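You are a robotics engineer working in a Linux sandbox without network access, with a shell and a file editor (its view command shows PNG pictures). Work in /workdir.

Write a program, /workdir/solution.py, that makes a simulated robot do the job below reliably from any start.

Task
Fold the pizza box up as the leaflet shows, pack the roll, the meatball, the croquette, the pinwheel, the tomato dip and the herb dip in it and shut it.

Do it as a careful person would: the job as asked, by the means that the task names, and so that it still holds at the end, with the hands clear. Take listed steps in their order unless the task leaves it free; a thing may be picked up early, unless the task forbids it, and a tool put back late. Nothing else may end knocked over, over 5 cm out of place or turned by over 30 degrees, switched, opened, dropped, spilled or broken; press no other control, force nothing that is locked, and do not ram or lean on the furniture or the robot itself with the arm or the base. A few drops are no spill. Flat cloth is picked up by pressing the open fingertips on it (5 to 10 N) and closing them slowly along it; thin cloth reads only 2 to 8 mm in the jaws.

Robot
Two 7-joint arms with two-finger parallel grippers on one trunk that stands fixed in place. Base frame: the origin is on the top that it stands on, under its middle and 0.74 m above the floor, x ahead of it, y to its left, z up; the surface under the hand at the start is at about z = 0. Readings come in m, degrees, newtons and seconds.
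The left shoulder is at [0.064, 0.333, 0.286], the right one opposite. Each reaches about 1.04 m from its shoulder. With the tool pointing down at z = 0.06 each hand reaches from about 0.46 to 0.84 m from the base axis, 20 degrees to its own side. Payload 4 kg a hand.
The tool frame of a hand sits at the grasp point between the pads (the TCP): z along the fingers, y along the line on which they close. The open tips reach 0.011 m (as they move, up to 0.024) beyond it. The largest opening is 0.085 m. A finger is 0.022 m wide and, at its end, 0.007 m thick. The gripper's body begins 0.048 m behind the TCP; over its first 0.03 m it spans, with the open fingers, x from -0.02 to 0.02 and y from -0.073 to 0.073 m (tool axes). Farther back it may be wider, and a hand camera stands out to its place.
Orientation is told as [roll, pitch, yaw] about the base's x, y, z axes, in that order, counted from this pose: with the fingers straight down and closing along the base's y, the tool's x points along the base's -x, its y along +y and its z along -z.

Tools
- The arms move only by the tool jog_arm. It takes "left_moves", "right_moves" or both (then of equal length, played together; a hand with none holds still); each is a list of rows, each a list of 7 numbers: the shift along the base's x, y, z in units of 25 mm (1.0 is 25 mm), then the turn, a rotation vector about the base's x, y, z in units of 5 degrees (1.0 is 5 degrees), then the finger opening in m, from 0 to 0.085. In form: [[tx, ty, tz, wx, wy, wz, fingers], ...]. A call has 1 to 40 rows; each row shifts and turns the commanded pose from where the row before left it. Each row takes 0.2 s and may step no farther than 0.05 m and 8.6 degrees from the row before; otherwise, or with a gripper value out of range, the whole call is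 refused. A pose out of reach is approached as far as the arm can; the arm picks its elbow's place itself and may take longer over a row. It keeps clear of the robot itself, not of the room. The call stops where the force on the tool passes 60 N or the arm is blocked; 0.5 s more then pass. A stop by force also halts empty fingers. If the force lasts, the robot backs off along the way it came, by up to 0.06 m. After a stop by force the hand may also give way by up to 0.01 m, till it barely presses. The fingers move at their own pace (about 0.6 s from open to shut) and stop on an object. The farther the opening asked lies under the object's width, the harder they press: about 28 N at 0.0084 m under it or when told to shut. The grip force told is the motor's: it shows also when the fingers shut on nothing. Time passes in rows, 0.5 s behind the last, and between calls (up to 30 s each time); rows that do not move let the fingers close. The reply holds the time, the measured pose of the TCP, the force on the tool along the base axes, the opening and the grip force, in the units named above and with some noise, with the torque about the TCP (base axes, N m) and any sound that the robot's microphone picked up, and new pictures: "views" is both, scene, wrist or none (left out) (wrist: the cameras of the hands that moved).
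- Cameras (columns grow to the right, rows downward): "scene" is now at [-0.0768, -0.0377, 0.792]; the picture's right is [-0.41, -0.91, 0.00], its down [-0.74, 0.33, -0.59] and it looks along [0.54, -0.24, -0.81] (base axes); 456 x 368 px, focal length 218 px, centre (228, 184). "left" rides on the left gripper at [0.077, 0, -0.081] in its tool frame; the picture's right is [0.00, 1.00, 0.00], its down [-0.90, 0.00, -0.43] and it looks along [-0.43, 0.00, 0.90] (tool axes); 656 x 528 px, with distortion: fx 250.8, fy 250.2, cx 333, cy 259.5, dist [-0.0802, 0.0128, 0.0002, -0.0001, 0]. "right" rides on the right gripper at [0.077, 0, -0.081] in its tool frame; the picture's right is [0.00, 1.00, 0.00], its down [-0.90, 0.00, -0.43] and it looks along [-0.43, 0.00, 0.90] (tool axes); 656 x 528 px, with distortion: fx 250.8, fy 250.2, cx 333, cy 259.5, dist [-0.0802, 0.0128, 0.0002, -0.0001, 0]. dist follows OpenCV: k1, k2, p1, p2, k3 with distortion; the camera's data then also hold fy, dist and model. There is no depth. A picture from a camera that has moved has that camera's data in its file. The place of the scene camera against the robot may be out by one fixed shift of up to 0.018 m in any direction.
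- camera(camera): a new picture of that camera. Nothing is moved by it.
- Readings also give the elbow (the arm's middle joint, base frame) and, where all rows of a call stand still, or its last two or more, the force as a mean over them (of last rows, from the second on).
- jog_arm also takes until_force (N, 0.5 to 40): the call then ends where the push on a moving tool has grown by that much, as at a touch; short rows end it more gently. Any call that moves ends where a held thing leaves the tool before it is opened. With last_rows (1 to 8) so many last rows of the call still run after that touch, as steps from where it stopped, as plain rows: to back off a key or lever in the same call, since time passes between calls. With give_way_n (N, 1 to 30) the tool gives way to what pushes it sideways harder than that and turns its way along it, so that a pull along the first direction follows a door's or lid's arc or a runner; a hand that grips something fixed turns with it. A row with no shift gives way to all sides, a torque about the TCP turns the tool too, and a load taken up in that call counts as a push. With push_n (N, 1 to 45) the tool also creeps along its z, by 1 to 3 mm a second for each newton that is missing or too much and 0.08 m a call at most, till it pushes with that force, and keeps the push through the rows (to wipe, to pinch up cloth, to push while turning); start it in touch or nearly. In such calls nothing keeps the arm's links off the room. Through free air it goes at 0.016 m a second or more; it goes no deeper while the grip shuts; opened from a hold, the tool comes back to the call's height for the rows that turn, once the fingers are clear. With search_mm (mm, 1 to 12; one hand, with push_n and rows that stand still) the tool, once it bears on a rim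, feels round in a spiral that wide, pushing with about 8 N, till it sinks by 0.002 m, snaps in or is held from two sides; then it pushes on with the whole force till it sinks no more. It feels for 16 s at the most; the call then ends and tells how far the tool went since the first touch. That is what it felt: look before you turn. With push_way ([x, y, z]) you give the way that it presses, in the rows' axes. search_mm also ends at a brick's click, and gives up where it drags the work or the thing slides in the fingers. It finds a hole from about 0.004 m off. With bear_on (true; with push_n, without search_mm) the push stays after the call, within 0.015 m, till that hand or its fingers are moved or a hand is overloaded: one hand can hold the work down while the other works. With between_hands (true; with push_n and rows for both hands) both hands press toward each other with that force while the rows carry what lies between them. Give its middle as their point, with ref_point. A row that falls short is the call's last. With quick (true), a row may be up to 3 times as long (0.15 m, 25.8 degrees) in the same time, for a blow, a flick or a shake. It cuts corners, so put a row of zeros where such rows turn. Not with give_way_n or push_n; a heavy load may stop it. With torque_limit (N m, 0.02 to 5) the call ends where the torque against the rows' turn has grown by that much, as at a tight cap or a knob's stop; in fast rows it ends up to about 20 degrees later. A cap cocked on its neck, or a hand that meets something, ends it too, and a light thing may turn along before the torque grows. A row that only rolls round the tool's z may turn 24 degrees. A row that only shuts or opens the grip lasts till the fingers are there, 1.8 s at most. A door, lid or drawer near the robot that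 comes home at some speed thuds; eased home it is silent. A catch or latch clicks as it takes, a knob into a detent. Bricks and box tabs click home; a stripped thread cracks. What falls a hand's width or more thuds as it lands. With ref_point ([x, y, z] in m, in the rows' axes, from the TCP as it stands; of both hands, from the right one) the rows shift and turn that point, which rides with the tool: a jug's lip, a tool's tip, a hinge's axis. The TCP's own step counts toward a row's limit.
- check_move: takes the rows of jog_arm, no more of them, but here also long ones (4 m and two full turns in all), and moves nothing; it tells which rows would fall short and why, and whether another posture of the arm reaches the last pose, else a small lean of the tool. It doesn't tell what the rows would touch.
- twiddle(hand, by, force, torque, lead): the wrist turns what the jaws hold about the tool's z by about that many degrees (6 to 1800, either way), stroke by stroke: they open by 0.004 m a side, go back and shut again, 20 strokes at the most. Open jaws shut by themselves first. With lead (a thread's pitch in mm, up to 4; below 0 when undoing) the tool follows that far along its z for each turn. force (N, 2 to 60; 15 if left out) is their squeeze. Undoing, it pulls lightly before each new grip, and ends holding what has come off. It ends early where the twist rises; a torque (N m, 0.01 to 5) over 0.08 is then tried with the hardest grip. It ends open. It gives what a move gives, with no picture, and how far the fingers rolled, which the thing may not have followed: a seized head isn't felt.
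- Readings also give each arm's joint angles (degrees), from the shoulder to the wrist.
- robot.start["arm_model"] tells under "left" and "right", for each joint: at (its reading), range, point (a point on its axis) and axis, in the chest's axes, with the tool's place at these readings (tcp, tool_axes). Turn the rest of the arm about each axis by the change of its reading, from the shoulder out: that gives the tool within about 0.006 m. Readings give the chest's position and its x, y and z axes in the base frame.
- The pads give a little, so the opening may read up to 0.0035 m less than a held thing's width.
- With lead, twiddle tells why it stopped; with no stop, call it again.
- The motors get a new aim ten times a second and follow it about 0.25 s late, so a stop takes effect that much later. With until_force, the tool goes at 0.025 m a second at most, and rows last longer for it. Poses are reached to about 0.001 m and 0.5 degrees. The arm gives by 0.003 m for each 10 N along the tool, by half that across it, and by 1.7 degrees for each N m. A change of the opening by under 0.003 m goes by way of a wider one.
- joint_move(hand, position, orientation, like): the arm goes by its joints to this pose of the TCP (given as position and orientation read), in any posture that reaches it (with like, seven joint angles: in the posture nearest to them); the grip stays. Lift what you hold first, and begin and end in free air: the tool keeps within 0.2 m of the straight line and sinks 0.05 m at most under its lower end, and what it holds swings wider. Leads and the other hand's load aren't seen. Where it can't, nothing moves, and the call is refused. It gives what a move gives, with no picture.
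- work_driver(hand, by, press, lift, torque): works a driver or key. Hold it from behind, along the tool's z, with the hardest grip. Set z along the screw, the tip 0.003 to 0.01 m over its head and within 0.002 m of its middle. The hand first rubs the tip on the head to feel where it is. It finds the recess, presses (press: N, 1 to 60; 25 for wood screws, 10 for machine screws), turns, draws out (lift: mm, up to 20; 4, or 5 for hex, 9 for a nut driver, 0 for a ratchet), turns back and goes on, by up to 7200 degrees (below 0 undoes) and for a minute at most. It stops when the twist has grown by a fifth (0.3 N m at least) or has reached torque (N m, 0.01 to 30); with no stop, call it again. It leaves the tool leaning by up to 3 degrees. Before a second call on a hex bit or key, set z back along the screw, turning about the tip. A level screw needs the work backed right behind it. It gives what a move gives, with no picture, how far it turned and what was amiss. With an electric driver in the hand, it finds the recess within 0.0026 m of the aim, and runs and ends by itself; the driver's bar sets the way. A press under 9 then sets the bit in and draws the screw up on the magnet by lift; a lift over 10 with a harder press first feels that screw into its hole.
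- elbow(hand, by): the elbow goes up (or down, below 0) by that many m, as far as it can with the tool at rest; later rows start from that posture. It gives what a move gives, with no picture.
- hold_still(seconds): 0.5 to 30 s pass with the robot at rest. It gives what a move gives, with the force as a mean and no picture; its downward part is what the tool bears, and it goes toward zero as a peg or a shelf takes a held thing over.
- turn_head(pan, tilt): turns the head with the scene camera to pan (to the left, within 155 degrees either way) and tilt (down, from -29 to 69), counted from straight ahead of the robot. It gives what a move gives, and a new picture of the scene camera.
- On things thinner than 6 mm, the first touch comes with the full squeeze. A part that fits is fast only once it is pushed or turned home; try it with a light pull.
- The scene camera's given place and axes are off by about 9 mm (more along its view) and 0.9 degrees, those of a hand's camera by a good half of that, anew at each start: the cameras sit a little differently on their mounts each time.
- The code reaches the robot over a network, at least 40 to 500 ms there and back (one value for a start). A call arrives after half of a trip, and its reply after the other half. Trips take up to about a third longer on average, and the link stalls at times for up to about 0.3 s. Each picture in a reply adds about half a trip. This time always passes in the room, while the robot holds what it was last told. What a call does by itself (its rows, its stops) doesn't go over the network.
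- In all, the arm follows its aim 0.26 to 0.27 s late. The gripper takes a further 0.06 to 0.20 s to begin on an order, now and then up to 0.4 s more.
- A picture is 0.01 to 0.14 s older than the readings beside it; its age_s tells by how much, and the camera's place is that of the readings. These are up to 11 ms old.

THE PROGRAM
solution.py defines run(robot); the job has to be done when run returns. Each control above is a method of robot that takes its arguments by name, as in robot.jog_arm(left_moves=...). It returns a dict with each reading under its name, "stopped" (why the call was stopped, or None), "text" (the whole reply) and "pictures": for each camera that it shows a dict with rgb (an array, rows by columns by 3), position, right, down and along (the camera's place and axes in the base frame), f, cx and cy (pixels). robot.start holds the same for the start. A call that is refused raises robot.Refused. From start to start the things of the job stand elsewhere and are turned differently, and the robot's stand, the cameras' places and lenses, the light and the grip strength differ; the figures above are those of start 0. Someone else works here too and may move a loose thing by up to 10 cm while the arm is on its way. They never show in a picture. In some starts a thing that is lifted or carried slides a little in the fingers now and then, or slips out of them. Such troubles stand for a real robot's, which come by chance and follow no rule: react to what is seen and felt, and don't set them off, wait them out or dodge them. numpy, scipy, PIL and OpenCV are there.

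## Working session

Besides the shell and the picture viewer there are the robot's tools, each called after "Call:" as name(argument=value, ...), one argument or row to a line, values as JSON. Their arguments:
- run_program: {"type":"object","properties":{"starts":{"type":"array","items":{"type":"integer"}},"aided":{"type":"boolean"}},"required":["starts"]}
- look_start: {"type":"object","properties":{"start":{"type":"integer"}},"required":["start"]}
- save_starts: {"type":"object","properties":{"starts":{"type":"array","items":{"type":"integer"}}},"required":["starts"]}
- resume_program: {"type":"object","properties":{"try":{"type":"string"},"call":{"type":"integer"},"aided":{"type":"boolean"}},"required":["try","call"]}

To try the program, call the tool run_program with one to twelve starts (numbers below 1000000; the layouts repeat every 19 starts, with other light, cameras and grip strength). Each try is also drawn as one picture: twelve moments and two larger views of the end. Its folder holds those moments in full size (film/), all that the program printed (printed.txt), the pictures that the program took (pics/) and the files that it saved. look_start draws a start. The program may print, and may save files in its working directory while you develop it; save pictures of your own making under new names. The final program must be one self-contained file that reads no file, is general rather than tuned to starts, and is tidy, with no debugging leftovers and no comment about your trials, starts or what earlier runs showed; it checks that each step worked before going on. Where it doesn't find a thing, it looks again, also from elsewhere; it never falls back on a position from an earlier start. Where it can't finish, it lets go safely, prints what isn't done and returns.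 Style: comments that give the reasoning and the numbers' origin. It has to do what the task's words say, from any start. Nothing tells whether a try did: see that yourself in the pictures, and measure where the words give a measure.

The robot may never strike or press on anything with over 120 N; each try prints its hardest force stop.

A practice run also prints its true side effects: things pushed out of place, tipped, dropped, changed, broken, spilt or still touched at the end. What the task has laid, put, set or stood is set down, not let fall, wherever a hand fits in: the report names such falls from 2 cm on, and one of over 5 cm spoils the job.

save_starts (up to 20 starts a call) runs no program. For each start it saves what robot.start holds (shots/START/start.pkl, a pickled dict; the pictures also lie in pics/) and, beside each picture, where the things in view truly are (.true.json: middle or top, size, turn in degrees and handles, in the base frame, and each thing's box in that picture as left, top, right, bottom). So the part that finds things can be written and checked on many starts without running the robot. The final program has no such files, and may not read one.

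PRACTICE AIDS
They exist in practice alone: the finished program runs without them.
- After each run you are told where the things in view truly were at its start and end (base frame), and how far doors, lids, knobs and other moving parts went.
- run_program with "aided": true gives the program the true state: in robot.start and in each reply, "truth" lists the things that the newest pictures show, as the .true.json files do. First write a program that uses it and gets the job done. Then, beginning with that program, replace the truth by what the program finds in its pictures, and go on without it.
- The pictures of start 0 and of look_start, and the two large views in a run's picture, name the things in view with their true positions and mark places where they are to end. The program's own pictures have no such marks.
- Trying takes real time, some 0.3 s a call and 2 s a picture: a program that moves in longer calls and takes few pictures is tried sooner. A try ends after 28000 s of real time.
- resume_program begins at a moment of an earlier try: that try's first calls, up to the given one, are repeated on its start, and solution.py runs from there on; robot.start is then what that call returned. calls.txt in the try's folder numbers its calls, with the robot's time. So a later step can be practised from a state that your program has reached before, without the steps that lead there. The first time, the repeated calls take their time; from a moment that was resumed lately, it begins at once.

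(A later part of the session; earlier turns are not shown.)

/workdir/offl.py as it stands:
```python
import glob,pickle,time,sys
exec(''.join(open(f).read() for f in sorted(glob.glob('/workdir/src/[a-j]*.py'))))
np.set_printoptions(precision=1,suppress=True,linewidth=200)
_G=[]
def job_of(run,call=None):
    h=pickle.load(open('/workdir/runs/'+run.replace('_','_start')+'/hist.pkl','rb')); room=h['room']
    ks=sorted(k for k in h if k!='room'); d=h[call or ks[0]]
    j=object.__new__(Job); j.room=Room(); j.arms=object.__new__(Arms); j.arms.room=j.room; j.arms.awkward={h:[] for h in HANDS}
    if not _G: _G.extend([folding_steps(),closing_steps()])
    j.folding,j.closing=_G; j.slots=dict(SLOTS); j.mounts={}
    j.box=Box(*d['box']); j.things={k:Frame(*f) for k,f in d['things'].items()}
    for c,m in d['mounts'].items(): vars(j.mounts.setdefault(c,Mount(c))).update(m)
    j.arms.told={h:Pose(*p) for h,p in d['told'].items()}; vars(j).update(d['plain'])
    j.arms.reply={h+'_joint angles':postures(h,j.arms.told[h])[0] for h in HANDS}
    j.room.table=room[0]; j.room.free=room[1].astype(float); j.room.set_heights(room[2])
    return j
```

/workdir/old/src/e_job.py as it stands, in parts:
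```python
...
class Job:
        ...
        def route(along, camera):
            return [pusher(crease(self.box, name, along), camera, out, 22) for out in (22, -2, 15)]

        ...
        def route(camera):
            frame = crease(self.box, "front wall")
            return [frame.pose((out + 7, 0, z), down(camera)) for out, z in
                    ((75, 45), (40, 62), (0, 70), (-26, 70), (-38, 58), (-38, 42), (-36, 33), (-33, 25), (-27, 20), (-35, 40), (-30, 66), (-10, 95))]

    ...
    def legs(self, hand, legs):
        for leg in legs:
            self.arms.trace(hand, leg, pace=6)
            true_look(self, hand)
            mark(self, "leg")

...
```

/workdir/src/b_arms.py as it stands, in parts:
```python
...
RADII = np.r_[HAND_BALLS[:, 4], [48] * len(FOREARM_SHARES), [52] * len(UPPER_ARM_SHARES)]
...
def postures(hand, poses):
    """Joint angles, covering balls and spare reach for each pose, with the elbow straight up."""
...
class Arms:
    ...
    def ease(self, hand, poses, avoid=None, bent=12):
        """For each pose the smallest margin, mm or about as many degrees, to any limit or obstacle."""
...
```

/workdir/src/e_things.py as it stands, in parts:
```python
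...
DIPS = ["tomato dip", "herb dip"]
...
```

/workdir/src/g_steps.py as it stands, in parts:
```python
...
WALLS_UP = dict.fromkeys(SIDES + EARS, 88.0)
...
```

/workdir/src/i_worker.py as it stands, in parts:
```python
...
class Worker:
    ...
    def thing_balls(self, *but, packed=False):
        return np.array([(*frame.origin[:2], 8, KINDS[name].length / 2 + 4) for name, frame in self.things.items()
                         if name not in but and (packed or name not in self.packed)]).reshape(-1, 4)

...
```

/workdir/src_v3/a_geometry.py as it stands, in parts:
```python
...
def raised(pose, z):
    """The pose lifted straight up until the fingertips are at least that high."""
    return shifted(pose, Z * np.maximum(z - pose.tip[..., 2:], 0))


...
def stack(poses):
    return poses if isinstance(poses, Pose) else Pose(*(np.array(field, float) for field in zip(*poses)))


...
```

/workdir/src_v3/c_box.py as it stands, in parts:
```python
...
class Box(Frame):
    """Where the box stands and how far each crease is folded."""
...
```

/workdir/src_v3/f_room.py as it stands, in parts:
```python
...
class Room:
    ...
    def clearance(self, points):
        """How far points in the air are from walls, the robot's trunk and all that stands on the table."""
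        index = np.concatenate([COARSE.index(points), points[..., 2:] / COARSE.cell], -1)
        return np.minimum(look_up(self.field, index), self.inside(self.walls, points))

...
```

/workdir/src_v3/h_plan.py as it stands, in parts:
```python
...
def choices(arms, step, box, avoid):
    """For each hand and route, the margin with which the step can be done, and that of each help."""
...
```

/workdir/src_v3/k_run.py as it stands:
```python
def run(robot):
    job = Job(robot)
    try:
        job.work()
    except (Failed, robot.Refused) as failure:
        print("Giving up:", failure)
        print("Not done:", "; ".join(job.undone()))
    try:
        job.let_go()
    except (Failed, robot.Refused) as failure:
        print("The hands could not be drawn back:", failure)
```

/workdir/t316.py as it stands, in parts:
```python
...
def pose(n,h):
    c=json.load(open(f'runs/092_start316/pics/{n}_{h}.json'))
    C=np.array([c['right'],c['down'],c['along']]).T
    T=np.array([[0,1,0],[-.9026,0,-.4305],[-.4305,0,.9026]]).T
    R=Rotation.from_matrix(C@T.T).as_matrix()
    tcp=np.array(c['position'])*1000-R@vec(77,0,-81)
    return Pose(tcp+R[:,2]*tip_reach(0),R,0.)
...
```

View /workdir/runs/097_start333/film.png

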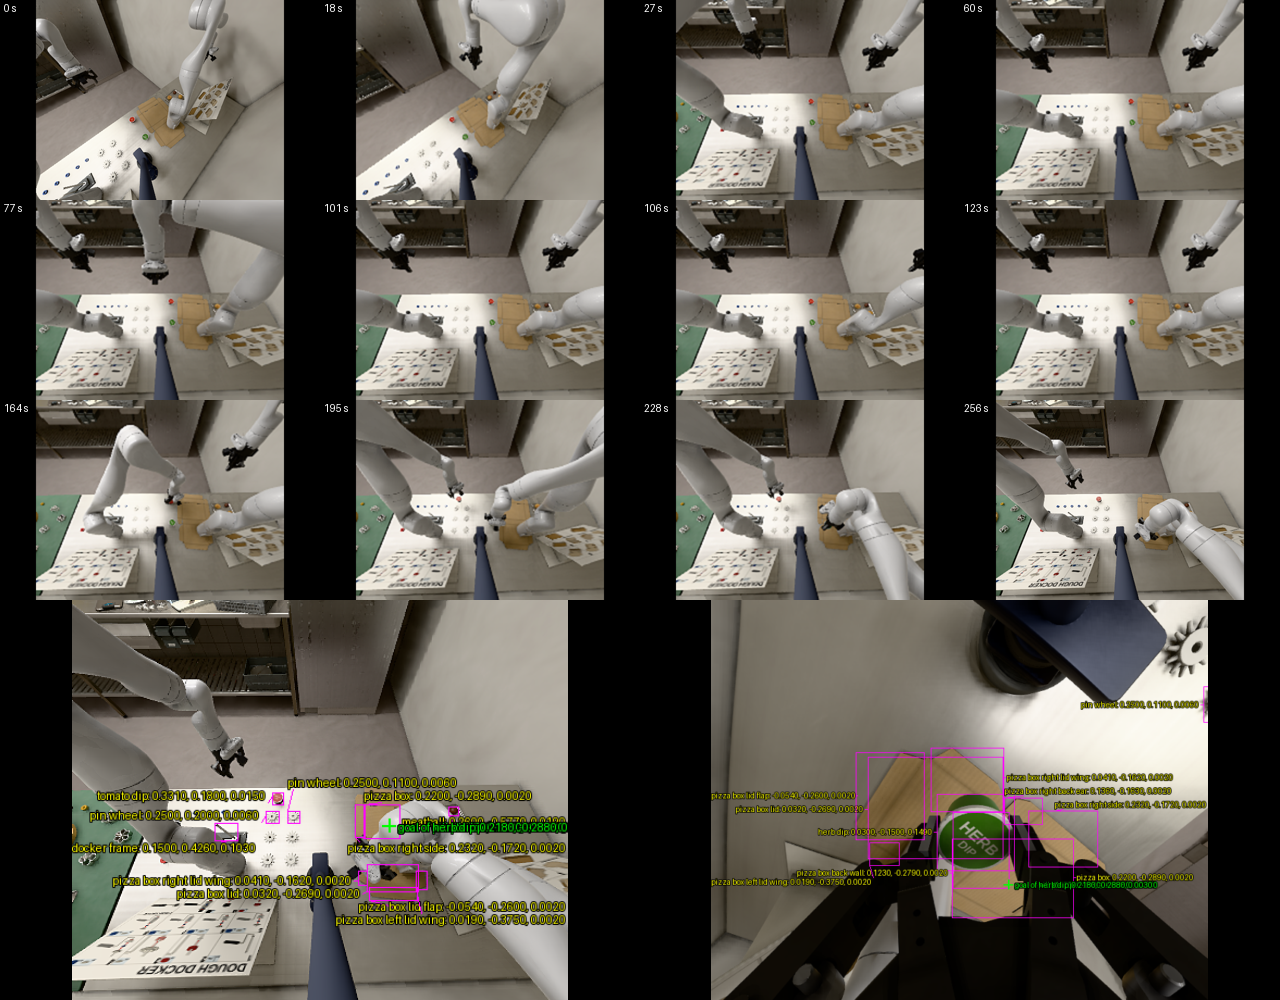

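View /workdir/v1.png

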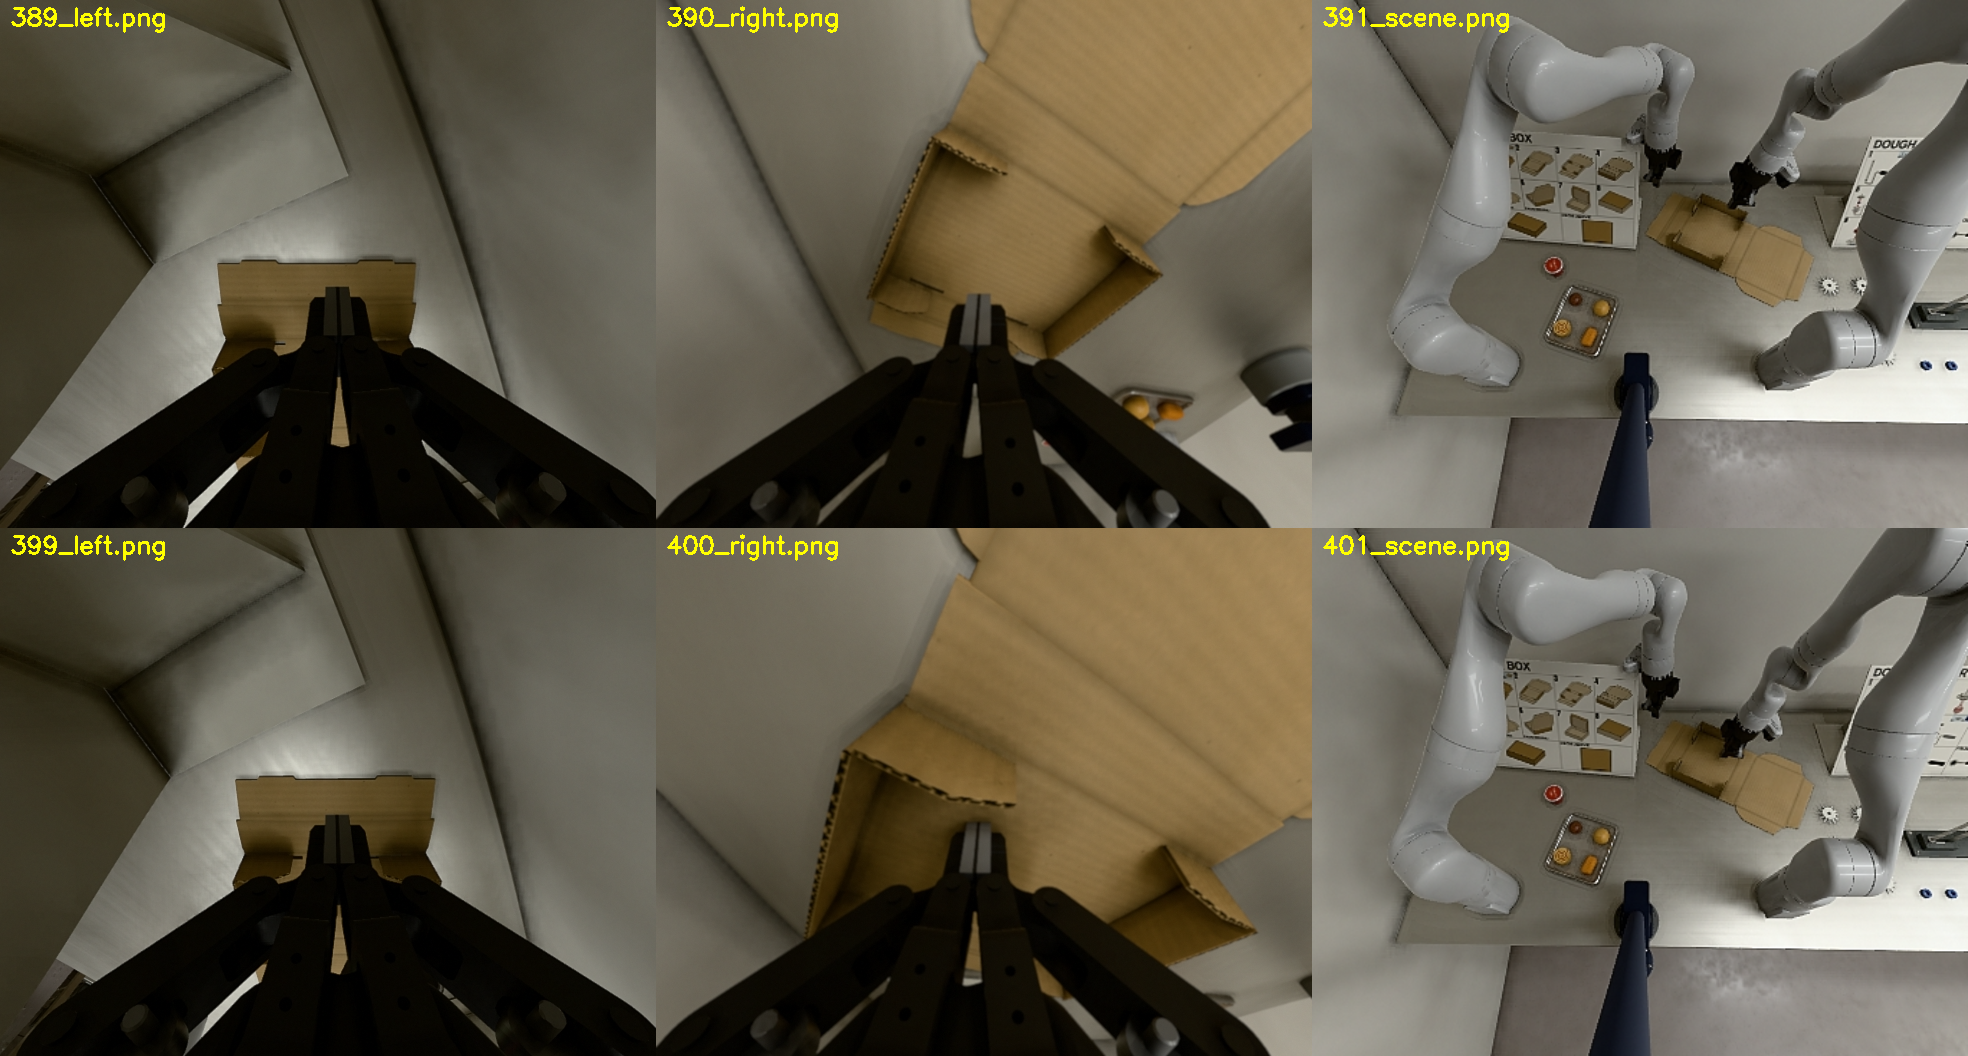

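```bash
cd /workdir && sed -n '/    def clear_way/,/^$/p' src/j_job.py;  sed -n '/    def set_aside/,/^$/p' src/j_job.py; sed -n '/    def set_heights/,/^$/p;/    def clearance/,/^$/p' src/f_room.py; grep -n "^COARSE\|^TALLEST" src/*.py; ./lg 088_314 30 62 all | cut -c1-120; cat > t46.py <<'E'
from offl import *
for run in ('070_68','078_201','088_315'):
    j=job_of(run); s=[s for g in j.folding for s in g if s.action=='raise_front'][0]
    box=Box((443,-204),151,WALLS_UP)
    for r in s.routes['left'][::2]:
        P=stack([raised(box.pose(*r.legs[0][0]),z) for z in (100,60,30,0)])
        c=j.room.clearance(postures('left',P)[1])-RADII
        print(run,r.camera,j.arms.ease('left',P),c.min(1),c.argmin(1),postures('left',P)[1][-1,c[-1].argmin()])
    print([ (c.hand,c.route.camera,round(c.margin)) for e,c in choices(j.arms,s,box,j.thing_balls(*DIPS))])
E
python t46.py; grep -h "prise" runs/088_start315/log.txt runs/078_start201/log.txt | grep -e '-170\.' -e '-171\.' | head -3
```

```text
    def clear_way(self, stations):
        """Set aside the dips that stand where the box or the hands need to be, or from where no hand can pack them."""
        card = np.vstack([box.at(place[:2], place[2]).points() for box, way, _ in stations for place in way[::-3]])
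        taken = np.ones(COARSE.shape, bool)
        taken[tuple(np.round(COARSE.index(card)).astype(int).T)] = False
        # The fingers work up to 50 beside the card.
        away = ndimage.distance_transform_edt(taken, COARSE.cell) - 50
        last = stations[-1][0].folded({"back wall": 43, "lid": 10, "flap": 96})
        points, self.hover = COARSE.points().reshape(-1, 3), 90
        folded = len(stations) == 1 and stations[0][2][0].action == "pack"
        for name in [name for name in DIPS if name not in self.packed]:
            present = look_up(away, COARSE.index(self.things[name].origin[None]))[0]
            handy = best_margin(self.arms, self.packing(name, box=last), last, None) > 2
            if handy and (folded or present > 35):
                continue
            room = np.min([away.ravel(), self.room.space(points) - 10, self.room.inside(self.room.table, points) - 20]
                          + [norm(points - ball[:3]) - ball[3] - 10 for ball in self.thing_balls(name)]
                          + [norm(points - foot[:3]) - foot[3] - 70 for foot in BODY[BODY[:, 2] == 0]], 0)
            order = np.argsort(norm(points - self.things[name].origin) / 60 - np.minimum(room, 45))
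            parkings = self.parkings(name, points[order[room[order] > max(present * handy, 22)]], last)
            for _, hand, grip, goal in sorted(parkings, key=lambda parking: parking[0])[:1]:
                self.pick_up(name, hand, grip)
                self.carry(goal)
                self.set_down(goal)

    def set_heights(self, heights):
        self.heights = heights
        # A wall may stand at either end of the table. Ahead and behind, the robot was given room to move.
        self.walls = np.array([(-200, min(self.table[0, 1], -510)), np.maximum(self.table[1] + (15, 0), (600, 510))])
        levels = np.arange(0, 900, COARSE.cell, dtype=np.float32)
        solid = levels < heights[..., None]
        self.field = np.full(solid.shape, 200, np.float32)
        for level, layer in zip(levels, np.moveaxis(solid, -1, 0)):
            if layer.any():
                across = ndimage.distance_transform_edt(~layer, COARSE.cell).astype(np.float32)
                np.minimum(self.field, np.hypot(across[..., None], levels - level), self.field)
        # The robot keeps its hands some 10 farther from the columns under its shoulders than they need to be.
        columns = (BODY[:, 1] != 0) & (BODY[:, 2] > 50) & (BODY[:, 2] < 200)
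        for *middle, radius in (BODY + np.outer(columns, (0, 0, 0, 10))).astype(np.float32):
            across = norm(COARSE.points(middle[2]) - np.array(middle))
            np.minimum(self.field, np.hypot(across[..., None], levels - middle[2]) - radius, self.field)

    def clearance(self, points):
        """How far points in the air are from walls, the robot's trunk and all that stands on the table."""
        index = np.concatenate([COARSE.index(points), points[..., 2:] / COARSE.cell], -1)
        return np.minimum(look_up(self.field, index), self.inside(self.walls, points))

src/f_room.py:4:TALLEST = 290.0  # The leaflets, the tallest things on the table, stand 265 high.
.#30 118s approach r[-97.4 -132.3 350.4] JM[-15 -4 -1 97 0 86 104]
T#30 rol(189,-585)e1.2 mea(260,-578)e1.1 cro(182,-503)e1.1y-2 pin(253,-497)e1.0 her(120,-96)e0.7 tom(303,-101)e1.1
T#30 rol(189,-585)e1.4 mea(260,-578)e1.1 cro(182,-503)e1.2y-2 pin(253,-497)e0.8 her(120,-96)e0.7 tom(303,-101)e1.1
== survey at call 30
PLAN 38s (218,-288,84) 0 | (298,-128,84) 1 | (298,-128,168) 10 | (278,-208,-18) 5 | (298,-48,168) 8
.#31 149s approach r[-97.9 -132.3 350.1] w65.2 F[-0.5 0. 0.1] 
.#32 152s approach r[194.7 -63.9 89.7] JM[41 22 -2 124 2 34 101]
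T#33 tom(303,-101)e1.1
.#34 154s pick_up r[195.2 -63.5 44.9] w65.2 F[-0.2 0.7 -0.4] 
.#35 157s lower r[195.3 -63.8 15.6] w65.2 F[0.3 -1. 0.7] 
.#36 158s pick_up r[195. -63.9 12.2] w48.1 F[0. 0.6 -0.1] 
.#37 167s carry r[133.1 -95.5 37.6] w48.1 F[0.2 -0.4 0.1] 
.#38 176s carry r[128.6 365.3 100.9] w48.1 F[-0.4 -0. -0.4] 
.#39 176s set_down r[128.6 365. 101.1] w48.1 F[0.2 0.5 -0.5] 
.#40 180s lower r[129.4 365.1 22.3] w48.1 F[0.2 -0.1 -0.7] 
!#41 183s lower r[129.3 364.2 12.3] w48.1 F[0.6 0.6 0.3] stopped in row 11 (right hand): the force on the tool changed b
.#42 185s set_down r[129.3 364.2 14.6] w59.5 F[-1.1 0.2 0.2] 
.#43 187s rise r[129.8 365.3 90.1] w59.5 F[-0.3 -0.2 0.4] 
.#44 190s approach l[696.3 -45.1 350.2] w64.2 F[-0.2 -0. -0.2] 
.#45 194s approach l[180.3 119.4 89.] JM[80 31 -2 106 2 43 103]
T#46 her(120,-96)e0.7
.#47 196s pick_up l[180.1 119. 43.6] w64.2 F[-0.6 0. 0.2] 
.#48 198s lower l[180.5 119.3 16.2] w64.2 F[-0.3 -1.3 0.2] 
.#49 200s pick_up l[180.5 119.4 12.8] w47.9 F[-0.4 0.8 -0.3] 
.#50 209s carry l[347.2 -91.3 35.] w47.4 F[-0.1 0.9 -0.4] 
.#51 213s carry l[526. -54.1 58.9] w47.4 F[0.1 0. -0.8] 
.#52 214s set_down l[525.9 -53.9 58.9] w47.4 F[0.5 -0.3 0.7] 
.#53 216s lower l[527.6 -54.7 20.7] w47.4 F[0.1 0.2 -0.4] 
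!#54 218s lower l[527.1 -54.5 12.8] w47.4 F[0.2 0.4 0.9] stopped in row 10 (left hand): the force on the tool changed by
.#55 220s set_down l[527.1 -54.5 14.9] w58.2 F[-0.5 -0.9 -0.1] 
.#56 222s rise l[527.3 -54.6 91.1] w58.2 F[0.4 0.3 0.8] 
== cleared at call 56
.#57 224s approach l[526.8 -54.2 90.7] w0.0 F[0.6 -0.8 0.1] 
.#58 234s approach l[0.1 30.2 74.7] JM[78 54 0 59 0 67 -72]
L#61 (217,-289,84.0) met96/96 err[-0.6 0.4] -0.3
.#62 236s bear_on l[1.1 30.3 5.5] w0.0 F[0.4 -0.3 0.5] 
070_68 0 [23.6 23.2 15.4 13.6] [23.6 23.2 15.4 13.6] [9 9 9 9] [490.4 -19.6  88.2]
070_68 180 [23.6 23.2 15.4 13.6] [23.6 23.2 15.4 13.6] [4 4 4 4] [490.4 -19.6  88.2]
[('left', 0, 12), ('left', 180, 12), ('right', 0, -17), ('right', 180, -17), ('left', 0, -23), ('left', 180, -23), ('right', 0, -23), ('right', 180, -23)]
078_201 0 [23.6 23.2 16.6 11.6] [23.6 23.2 16.6 11.6] [ 9  9  9 12] [570.1  25.3 113.5]
078_201 180 [23.6 23.2 16.6 13.6] [23.6 23.2 16.6 13.6] [4 4 4 4] [490.4 -19.6  88.2]
[('left', 0, 8), ('left', 180, 8), ('right', 0, -17), ('right', 180, -17), ('left', 0, -28), ('left', 180, -28), ('right', 0, -28), ('right', 180, -28)]
088_315 0 [43.4 29.2 16.7 15.1] [43.4 29.2 16.7 15.1] [ 9  9  9 12] [570.1  25.3 113.5]
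088_315 180 [43.4 29.2 16.7 15.4] [43.4 29.2 16.7 15.4] [4 4 4 4] [490.4 -19.6  88.2]
[('left', 0, 12), ('left', 180, 12), ('right', 0, -17), ('right', 180, -17), ('left', 0, -21), ('left', 180, -21), ('right', 0, -21), ('right', 180, -21)]
-#306 620s prise l[   0.1 -171.    20.7] w0.0 F[ 1.2 -9.9  1.6] H42 
-#340 690s prise H39 r[   0.6 -171.9    5.7] w0.0 F[  0.3 -10.7   0. ] 
-#341 692s prise H38 r[   0.6 -170.9   14.4] w0.0 F[ 0.3 -8.7  0.4] 
```

```bash
cd /workdir; md5sum solution.py final_v4.py; wc -l src/*.py; cat src/b_arms.py
```

```text
1cf167297f7d47a9934252e2b411ceaa  solution.py
1cf167297f7d47a9934252e2b411ceaa  final_v4.py
   138 src/a_geometry.py
   252 src/b_arms.py
   121 src/c_box.py
   299 src/d_sight.py
   127 src/e_things.py
   110 src/f_room.py
   277 src/g_steps.py
   178 src/h_plan.py
   428 src/i_worker.py
   434 src/j_job.py
    11 src/k_run.py
  2375 total
# ---------------------------------------------------------------- the arms

# From robot.start["arm_model"] with all joints at zero: a ball shoulder, an elbow and a ball wrist.
UPPER_ARM, FOREARM, WRIST_TO_TCP = 420.8, 314.3, 309.5
SIDE = {"left": 1, "right": -1}
SHOULDER = {hand: vec(60, 330 * SIDE[hand], 285.8) for hand in HANDS}
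JOINT_LIMITS = vec(170, 121, 170, 144, 165, 115, 163)

# Balls that cover a hand, as seen by the other hand's camera:
# x, y, the share of the opening that adds to y, z from the TCP when shut, radius.
FINGER_BALLS = np.array([(0, 4, .5, 13, 11), (0, 5, .5, -6, 13), (0, 16, .5, -26, 17),
                         (0, 34, .27, -45, 17), (0, 48, .1, -64, 16)])
HAND_BALLS = np.vstack([FINGER_BALLS, FINGER_BALLS * vec(1, -1, -1, 1, 1),
                        [(0, 0, 0, -68, 30), (0, 0, 0, -100, 41), (77, 0, 0, -92, 30), (55, 0, 0, -125, 25)],
                        [(0, 0, 0, z, 46) for z in (-140, -182, -225, -267, -WRIST_TO_TCP)]])
FOREARM_SHARES = np.linspace(0, 6 / 7, 7)[:, None]
UPPER_ARM_SHARES = np.linspace(.4, .88, 5)[:, None]
RADII = np.r_[HAND_BALLS[:, 4], [48] * len(FOREARM_SHARES), [52] * len(UPPER_ARM_SHARES)]

# Balls (x, y, z, radius) that cover the arms' feet, the head's post with its foot, and the head.
BODY = np.array([(60, 330 * s, z, r) for s in (1, -1)
                 for z, r in ((0, 50), (45, 50), (90, 50), (135, 50), (180, 50), (230, 55), (286, 66))]
                + [(0, 0, 0, 57), (0, 0, 45, 57), (0, 0, 85, 50), (58, 0, 103, 30), (-100, 0, 790, 100)]
                + [(-5 - .14 * h, 0, 100 + h, 30) for h in range(0, 640, 40)], float)


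def hand_balls(pose):
    x, y, share, z, _ = HAND_BALLS.T
    w = np.asarray(pose.w)[..., None]
    pulled_back = (tip_reach(0) - tip_reach(w)) * np.abs(2 * share)
    local = np.stack(np.broadcast_arrays(x, y + share * w, z - pulled_back), -1)
    return tcp_of(pose)[..., None, :] + local @ np.swapaxes(pose.R, -1, -2)


def link_balls(hand, elbow, pose):
    """The middles of the balls that cover an arm; their radii are RADII."""
    on_hand = hand_balls(pose)
    elbow, wrist = elbow[..., None, :], on_hand[..., -1:, :]
    return np.concatenate([on_hand, elbow + FOREARM_SHARES * (wrist - elbow),
                           SHOULDER[hand] + UPPER_ARM_SHARES * (elbow - SHOULDER[hand])], -2)


def postures(hand, poses):
    """Joint angles, covering balls and spare reach for each pose, with the elbow straight up."""
    poses = stack(poses)
    shoulder, side, tool = SHOULDER[hand], SIDE[hand], poses.R[..., 2]
    wrist = tcp_of(poses) - WRIST_TO_TCP * tool
    span, line = norm(wrist - shoulder), unit(wrist - shoulder)
    along = (UPPER_ARM ** 2 - FOREARM ** 2 + span ** 2) / (2 * span)
    off = np.sqrt(np.maximum(UPPER_ARM ** 2 - along ** 2, 1))
    elbow = shoulder + along[..., None] * line + off[..., None] * unit(Z - line * line[..., 2:])
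    upper, fore = unit(elbow - shoulder), unit(wrist - elbow)
    hinge, wrist_hinge = unit(np.cross(Z, line)), unit(np.cross(fore, tool))

    def angle(a, b, axis):
        return np.degrees(np.arctan2(dot(np.cross(a, b), axis), dot(a, b)))

    joints = np.stack([-side * angle(Y, hinge, Z), angle(Z, upper, hinge), 0 * span, angle(upper, fore, hinge),
                       side * angle(hinge, wrist_hinge, fore), angle(fore, tool, wrist_hinge),
                       side * angle(wrist_hinge, -poses.R[..., 1], tool)], -1)
    return joints, link_balls(hand, elbow, poses), UPPER_ARM + FOREARM - span


def arm_at(hand, joints, w):
    """Forward kinematics: the elbow's place and the hand's pose."""
    q = joints * vec(-SIDE[hand], 1, SIDE[hand], 1, SIDE[hand], 1, SIDE[hand]) + vec(0, 0, 0, 0, 0, 0, 180)
    upper = Rotation.from_euler("ZY", q[..., :2], degrees=True).as_matrix()
    fore = upper @ Rotation.from_euler("ZY", q[..., 2:4], degrees=True).as_matrix()
    tool = fore @ Rotation.from_euler("ZYZ", q[..., 4:], degrees=True).as_matrix()
    elbow = SHOULDER[hand] + UPPER_ARM * upper[..., 2]
    tip = elbow + FOREARM * fore[..., 2] + (WRIST_TO_TCP + tip_reach(w)) * tool[..., 2]
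    return elbow, Pose(tip, tool, w + 0 * tip[..., 0])


def gaps(balls, obstacles):
    """For each posture's balls, the smallest gap to the obstacle balls (x, y, z, radius)."""
    centres = obstacles[:, :3]
    squares = dot(balls, balls)[..., None] + dot(centres, centres) - 2 * balls @ centres.T
    return ((np.sqrt(np.maximum(squares, 0)) - obstacles[:, 3]).min(-1, initial=999) - RADII[:balls.shape[-2]]).min(-1)


def as_obstacle(balls):
    return np.c_[balls.reshape(-1, 3), np.resize(RADII[:balls.shape[-2]], balls.size // 3)]


def swept(hand, poses):
    """The room that an arm takes up in these poses, as obstacle balls."""
    return as_obstacle(postures(hand, poses)[1])


class Arms:
    """Moves the two arms and keeps track of the poses that they were told."""

    def __init__(self, robot, room):
        self.robot = robot
        self.room = room
        self.reply = robot.start
        self.told = {hand: self.measured(hand) for hand in HANDS}
        self.awkward = {hand: [] for hand in HANDS}  # Poses where an arm fell short or was overloaded at rest.
        self.clicks = 0
        self.load = None  # While a thing is carried: the hand, the thing's name and the pose where it was taken.

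    def measured(self, hand):
        R = Rotation.from_euler("xyz", self.reply[hand + "_orientation"], degrees=True).as_matrix() @ down(180)
        w = self.reply[hand + "_width"] * 1000
        return Pose(np.array(self.reply[hand + "_position"]) * 1000 + R[:, 2] * tip_reach(w), R, w)

    def joints(self, hand):
        return np.array(self.reply[hand + "_joint angles"])

    def force(self, hand):
        return np.array(self.reply[hand + "_contact_force"])

    def elbow(self, hand):
        return np.array(self.reply[hand + "_elbow"]) * 1000

    def balls(self, hand):
        return as_obstacle(link_balls(hand, self.elbow(hand), self.measured(hand)))

    def ease(self, hand, poses, avoid=None, bent=12):
        """For each pose the smallest margin, mm or about as many degrees, to any limit or obstacle."""
        joints, balls, spare = postures(hand, poses)
        margins = [((JOINT_LIMITS - np.abs(joints)) * vec(1, 1, 1, 4, 1, 2, 1)).min(-1),
                   (self.room.clearance(balls) - RADII).min(-1),
                   # A nearly straight wrist or elbow makes the joints race.
                   2 * (joints[..., 5] - bent), spare - 12]
        margins += [norm((balls - postures(hand, pose)[1]) * vec(1, 1, .3)).max(-1) - 15
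                    for pose in self.awkward[hand]]
        return np.min(margins + ([] if avoid is None else [gaps(balls, avoid)]), 0)

    def send(self, paths, **options):
        """One call with a pose for each row. Returns why it stopped, if it did."""
        for hand, path in paths.items():
            options[hand + "_moves"] = [
                np.r_[(tcp_of(pose) - tcp_of(last)) / 25, turn_between(last.R, pose.R) / 5,
                      np.clip(pose.w, 0, OPEN) / 1000].tolist() for last, pose in zip([self.told[hand]] + path, path)]
        self.reply = self.robot.jog_arm(**options)
        self.told.update({hand: path[-1] for hand, path in paths.items()})
        self.clicks += sum(heard.count("click") for heard in re.findall("heard:.*", self.reply["text"]))
        short = "out of reach" in self.reply["text"]
        # Rows count from the commanded pose, which a stop sets back to where the hands are.
        for hand in HANDS if self.reply["stopped"] else paths if short else ():
            self.told[hand] = with_opening(self.measured(hand), self.told[hand].w)
            holding_down = hand not in paths and self.told[hand].tip[2] < 25
            overloaded = hand + " hand): the force on the tool passed its limit" in (self.reply["stopped"] or "")
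            if hand + " hand out of reach" in self.reply["text"] or holding_down and overloaded:
                self.awkward[hand].append(self.told[hand])
        return self.reply["stopped"] or ("a pose was out of reach" if short else None)

    def play(self, paths):
        """Go through equally long paths of one pose a row."""
        while any(paths.values()):
            aims = dict(self.told)
            stopped = self.send({hand: path[:40] for hand, path in paths.items()})
            if not stopped:
                paths = {hand: path[40:] for hand, path in paths.items()}
            elif "left the tool" in stopped and not self.load:
                # Card that both fingers touch counts as held, so leaving it ends the call. Go on from there,
                # and let a hand that was pressing take up its push again.
                done = int(re.search(r"row (\d+)", stopped + " row 40").group(1))
                rest = {hand: paths[hand][min(done, len(paths[hand]) - 1):] if hand in paths else [aims[hand]]
                        for hand in HANDS}
                count = max(map(len, rest.values()))
                paths = {hand: [blend(self.told[hand], path[0], t)._replace(w=path[0].w) for t in (.25, .5, .75)]
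                         + path + path[-1:] * (count - len(path) + 1) for hand, path in rest.items()}
            else:
                raise (Blocked if "out of reach" in stopped else Failed)("a move was stopped: %s" % stopped)

    def move(self, hand, *poses, pace=25.0, rest=0):
        """Straight lines that start and end gently, at up to `pace` mm a row."""
        path, last = [], self.told[hand]
        for pose in poses:
            length, angle = norm(pose.tip - last.tip), norm(turn_between(last.R, pose.R))
            count = int(max(1.5 * length / pace, angle / 5, np.sqrt(length / 1.5), np.sqrt(angle))) + 1
            path += [blend(last, pose, t * t * (3 - 2 * t)) for t in np.arange(1, count + 1) / count]
            last = pose
        self.play({hand: path + path[-1:] * rest})

    def trace(self, hand, poses, pace=5.0, rest=2):
        """Through the poses at an even pace, for work in contact. Rows at rest give a mean force."""
        self.trace_both({hand: poses}, pace, rest)

    def creep(self, hand, poses):
        """From pose to pose with a pause at each, since creases take a second to yield."""
        for pose in poses:
            self.trace(hand, [pose], rest=5)

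    def trace_both(self, routes, pace=5.0, rest=2):
        paths = {hand: [self.told[hand]] for hand in routes}
        for poses in zip(*routes.values()):
            legs = [(path[-1], pose) for path, pose in zip(paths.values(), poses)]
            count = int(max(max(norm(b.tip - a.tip) / pace, norm(turn_between(a.R, b.R)) / 4) for a, b in legs)) + 1
            for path, (a, b) in zip(paths.values(), legs):
                path += [blend(a, b, t) for t in np.arange(1, count + 1) / count]
        self.play({hand: path[1:] + path[-1:] * rest for hand, path in paths.items()})

    def grip(self, hand, w):
        """Set the opening with the TCP at rest; returns the opening reached."""
        self.play({hand: [with_opening(self.told[hand], w)] * 3})
        return self.measured(hand).w

    def swing(self, hand, pose):
        """A move by the joints, which ends with the elbow straight up."""
        orientation = Rotation.from_matrix(pose.R @ down(180).T).as_euler("xyz", degrees=True)
        try:
            self.reply = self.robot.joint_move(hand=hand, position=(tcp_of(pose) / 1000).tolist(),
                                               orientation=orientation.tolist(),
                                               like=postures(hand, pose)[0].tolist())
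        except self.robot.Refused:
            self.trace(hand, [Pose(*fields) for fields in zip(*self.way(hand, [self.told[hand], pose]))], pace=25)
            return
        self.told[hand] = pose
        if self.reply["stopped"]:
            self.told[hand] = with_opening(self.measured(hand), pose.w)
            raise Failed("a move was stopped: %s" % self.reply["stopped"])

    @staticmethod
    def way(hand, stops):
        """The poses along joint moves through these stops."""
        joints = postures(hand, stops)[0]
        legs = [np.linspace(a, b, int(np.max(np.abs(b - a) / vec(2, 2, 2, 3, 5, 4, 10))) + 3)[1:]
                for a, b in zip(joints, joints[1:])]
        return arm_at(hand, np.vstack(legs), stops[0].w)[1]

    def travel(self, hand, goals, floor, avoid=()):
        """Go to one of the goals, best the first, with the fingertips over `floor` and clear of the other arm."""
        start = self.told[hand]
        if norm(goals[0].tip - start.tip) + norm(turn_between(start.R, goals[0].R)) < 1:
            return
        avoid = np.vstack([self.balls(OTHER[hand]), *avoid])
        wanted = min(12, self.ease(hand, [start, goals[0]._replace(w=start.w)], avoid).min() - 3)
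        random = np.random.default_rng(0)
        best_margin, best = -np.inf, None
        for attempt in range(900):
            # First the direct way, then ever wider detours from both of its ends.
            goal, spread = goals[attempt // 20 % len(goals)]._replace(w=start.w), min(15 + 3 * attempt, 150)
            detours = [shifted(pose, random.normal(0, spread, 3) * vec(1, 1, 0) * random.uniform()
                               + Z * random.uniform(0, 2 * spread)) for pose in (start, goal)] if attempt else []
            if detours and self.ease(hand, detours, avoid).min() < wanted:
                continue
            way = self.way(hand, [start] + detours + [goal])
            margin = min(self.ease(hand, way, avoid, -90).min(), way.tip[:, 2].min() - floor + 20)
            if margin > best_margin:
                best_margin, best = margin, detours + [goal]
            if margin >= wanted:
                break
        if best_margin < min(wanted, 0):
            raise Blocked("no free way for the %s arm" % hand)
        for pose in best:
            self.swing(hand, pose)
```

```bash
cd /workdir; grep -n "def \|^class " src/h_plan.py src/i_worker.py src/j_job.py src/k_run.py src/f_room.py; grep -n "awkward" src/*.py; python mont.py 097
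```

```text
src/h_plan.py:8:def choices(arms, step, box, avoid):
src/h_plan.py:38:def best_margin(arms, step, box, avoid):
src/h_plan.py:47:class Ways:
src/h_plan.py:50:    def __init__(self, room, box, avoid):
src/h_plan.py:79:    def apart(a, b):
src/h_plan.py:83:    def nearest(self, place):
src/h_plan.py:86:    def space(self, places):
src/h_plan.py:95:    def between(self, a, b):
src/h_plan.py:98:    def to(self, goal):
src/h_plan.py:116:def wall_grips(box):
src/h_plan.py:125:def run_at(arms, groups, box, avoid, needed=NEEDED):
src/h_plan.py:143:def next_station(arms, groups, box, avoid):
src/h_plan.py:163:def plan_stations(arms, groups, box, avoid):
src/i_worker.py:10:def lookout(hand, x, y, camera):
src/i_worker.py:14:class Worker:
src/i_worker.py:17:    def __init__(self, robot):
src/i_worker.py:26:    def view(self, camera):
src/i_worker.py:30:    def tour(self, hand, places):
src/i_worker.py:40:    def survey(self):
src/i_worker.py:80:    def find(self, views, near):
src/i_worker.py:86:    def seek(self, name, point):
src/i_worker.py:97:    def spot(self, name, hand):
src/i_worker.py:104:    def look(self, expected=None, doubt=4.0, anywhere=False):
src/i_worker.py:114:    def placed(self, poses):
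src/i_worker.py:117:    def thing_balls(self, *but, packed=False):
src/i_worker.py:121:    def rise(self, hand):
src/i_worker.py:138:    def make_way(self, hand, needed):
src/i_worker.py:147:    def retreat(self, hand, needed, distance):
src/i_worker.py:161:    def approach(self, hand, pose, *later):
src/i_worker.py:177:    def press(self, hand, pose, force):
src/i_worker.py:195:    def bear_on(self, hand, local, force):
src/i_worker.py:203:    def follow(self, grips, way):
src/i_worker.py:218:    def free_wall_grips(self):
src/i_worker.py:220:        def clear(grips, avoid, gap):
src/i_worker.py:227:    def move_box(self, goal):
src/i_worker.py:258:    def drag(self, way):
src/i_worker.py:272:    def grasp(self, name, hand, grip, place=None, box=None, yaws=None):
src/i_worker.py:285:    def usable_grips(self, name, place=None, box=None):
src/i_worker.py:287:        def usable(hand, some):
src/i_worker.py:292:    def lower(self, hand, pose, force, pace):
src/i_worker.py:302:    def check_held(self, hand, name):
src/i_worker.py:306:    def pick_up(self, name, hand, grip):
src/i_worker.py:323:    def take(self, name, hand, pose):
src/i_worker.py:331:    def stand_up(self, name):
src/i_worker.py:345:    def tip_up(self, name, lying):
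src/i_worker.py:347:        def on_rim(middle, R):
src/i_worker.py:363:    def low_way(self, hand, name, start, goal, box, avoid=()):
src/i_worker.py:382:        def rated(bends):
src/i_worker.py:400:    def carry(self, goal):
src/i_worker.py:414:    def set_down(self, pose):
src/j_job.py:3:class Job(Worker):
src/j_job.py:4:    def __init__(self, robot):
src/j_job.py:10:    def take_up(self, step):
src/j_job.py:32:    def bears_at(self, hand, poses):
src/j_job.py:37:    def begin(self, step, force=42):
src/j_job.py:52:    def finish(self, step, hand, doubt=4, **least):
src/j_job.py:60:    def prise(self, hand, route, length, push, least=45):
src/j_job.py:84:    def push_up(self, step, length):
src/j_job.py:95:    def fold_side(self, step):
src/j_job.py:105:    def loosen(self, step):
src/j_job.py:110:    def fold_ear(self, step):
src/j_job.py:122:    def straighten(self, step):
src/j_job.py:128:    def raise_front(self, step):
src/j_job.py:141:    def jaws(self, route, *points):
src/j_job.py:145:    def squeeze_front(self, hand, route):
src/j_job.py:168:    def lock_front(self, step):
src/j_job.py:186:    def raise_back(self, step):
src/j_job.py:199:    def unhook(self, hand, opening, back):
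src/j_job.py:205:    def fold_flap(self, step):
src/j_job.py:219:    def fold_wings(self, step):
src/j_job.py:239:    def packing(self, name, place=None, box=None):
src/j_job.py:242:    def pack(self, step):
src/j_job.py:253:    def tuck_wings(self, step):
src/j_job.py:270:    def clamp(self, legs):
src/j_job.py:289:    def shut_lid(self, step):
src/j_job.py:307:    def clear_way(self, stations):
src/j_job.py:332:    def parkings(self, name, points, last):
src/j_job.py:355:    def let_go(self):
src/j_job.py:368:    def recover(self):
src/j_job.py:395:    def remaining(self):
src/j_job.py:403:    def undone(self):
src/j_job.py:408:    def work(self):
src/j_job.py:428:    def do(self, step):
src/k_run.py:1:def run(robot):
src/f_room.py:8:def steepness(view):
src/f_room.py:18:def wide_parts(mask):
src/f_room.py:24:def look_up(field, index):
src/f_room.py:29:class Room:
src/f_room.py:32:    def __init__(self):
src/f_room.py:37:    def set_heights(self, heights):
src/f_room.py:55:    def inside(rectangle, points):
src/f_room.py:58:    def clearance(self, points):
src/f_room.py:63:    def space(self, points):
src/f_room.py:67:    def survey(self, views, box, things):
src/f_room.py:75:        def around(points, radius):
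src/b_arms.py:99:        self.awkward = {hand: [] for hand in HANDS}  # Poses where an arm fell short or was overloaded at rest.
src/b_arms.py:128:                    for pose in self.awkward[hand]]
src/b_arms.py:147:                self.awkward[hand].append(self.told[hand])
```

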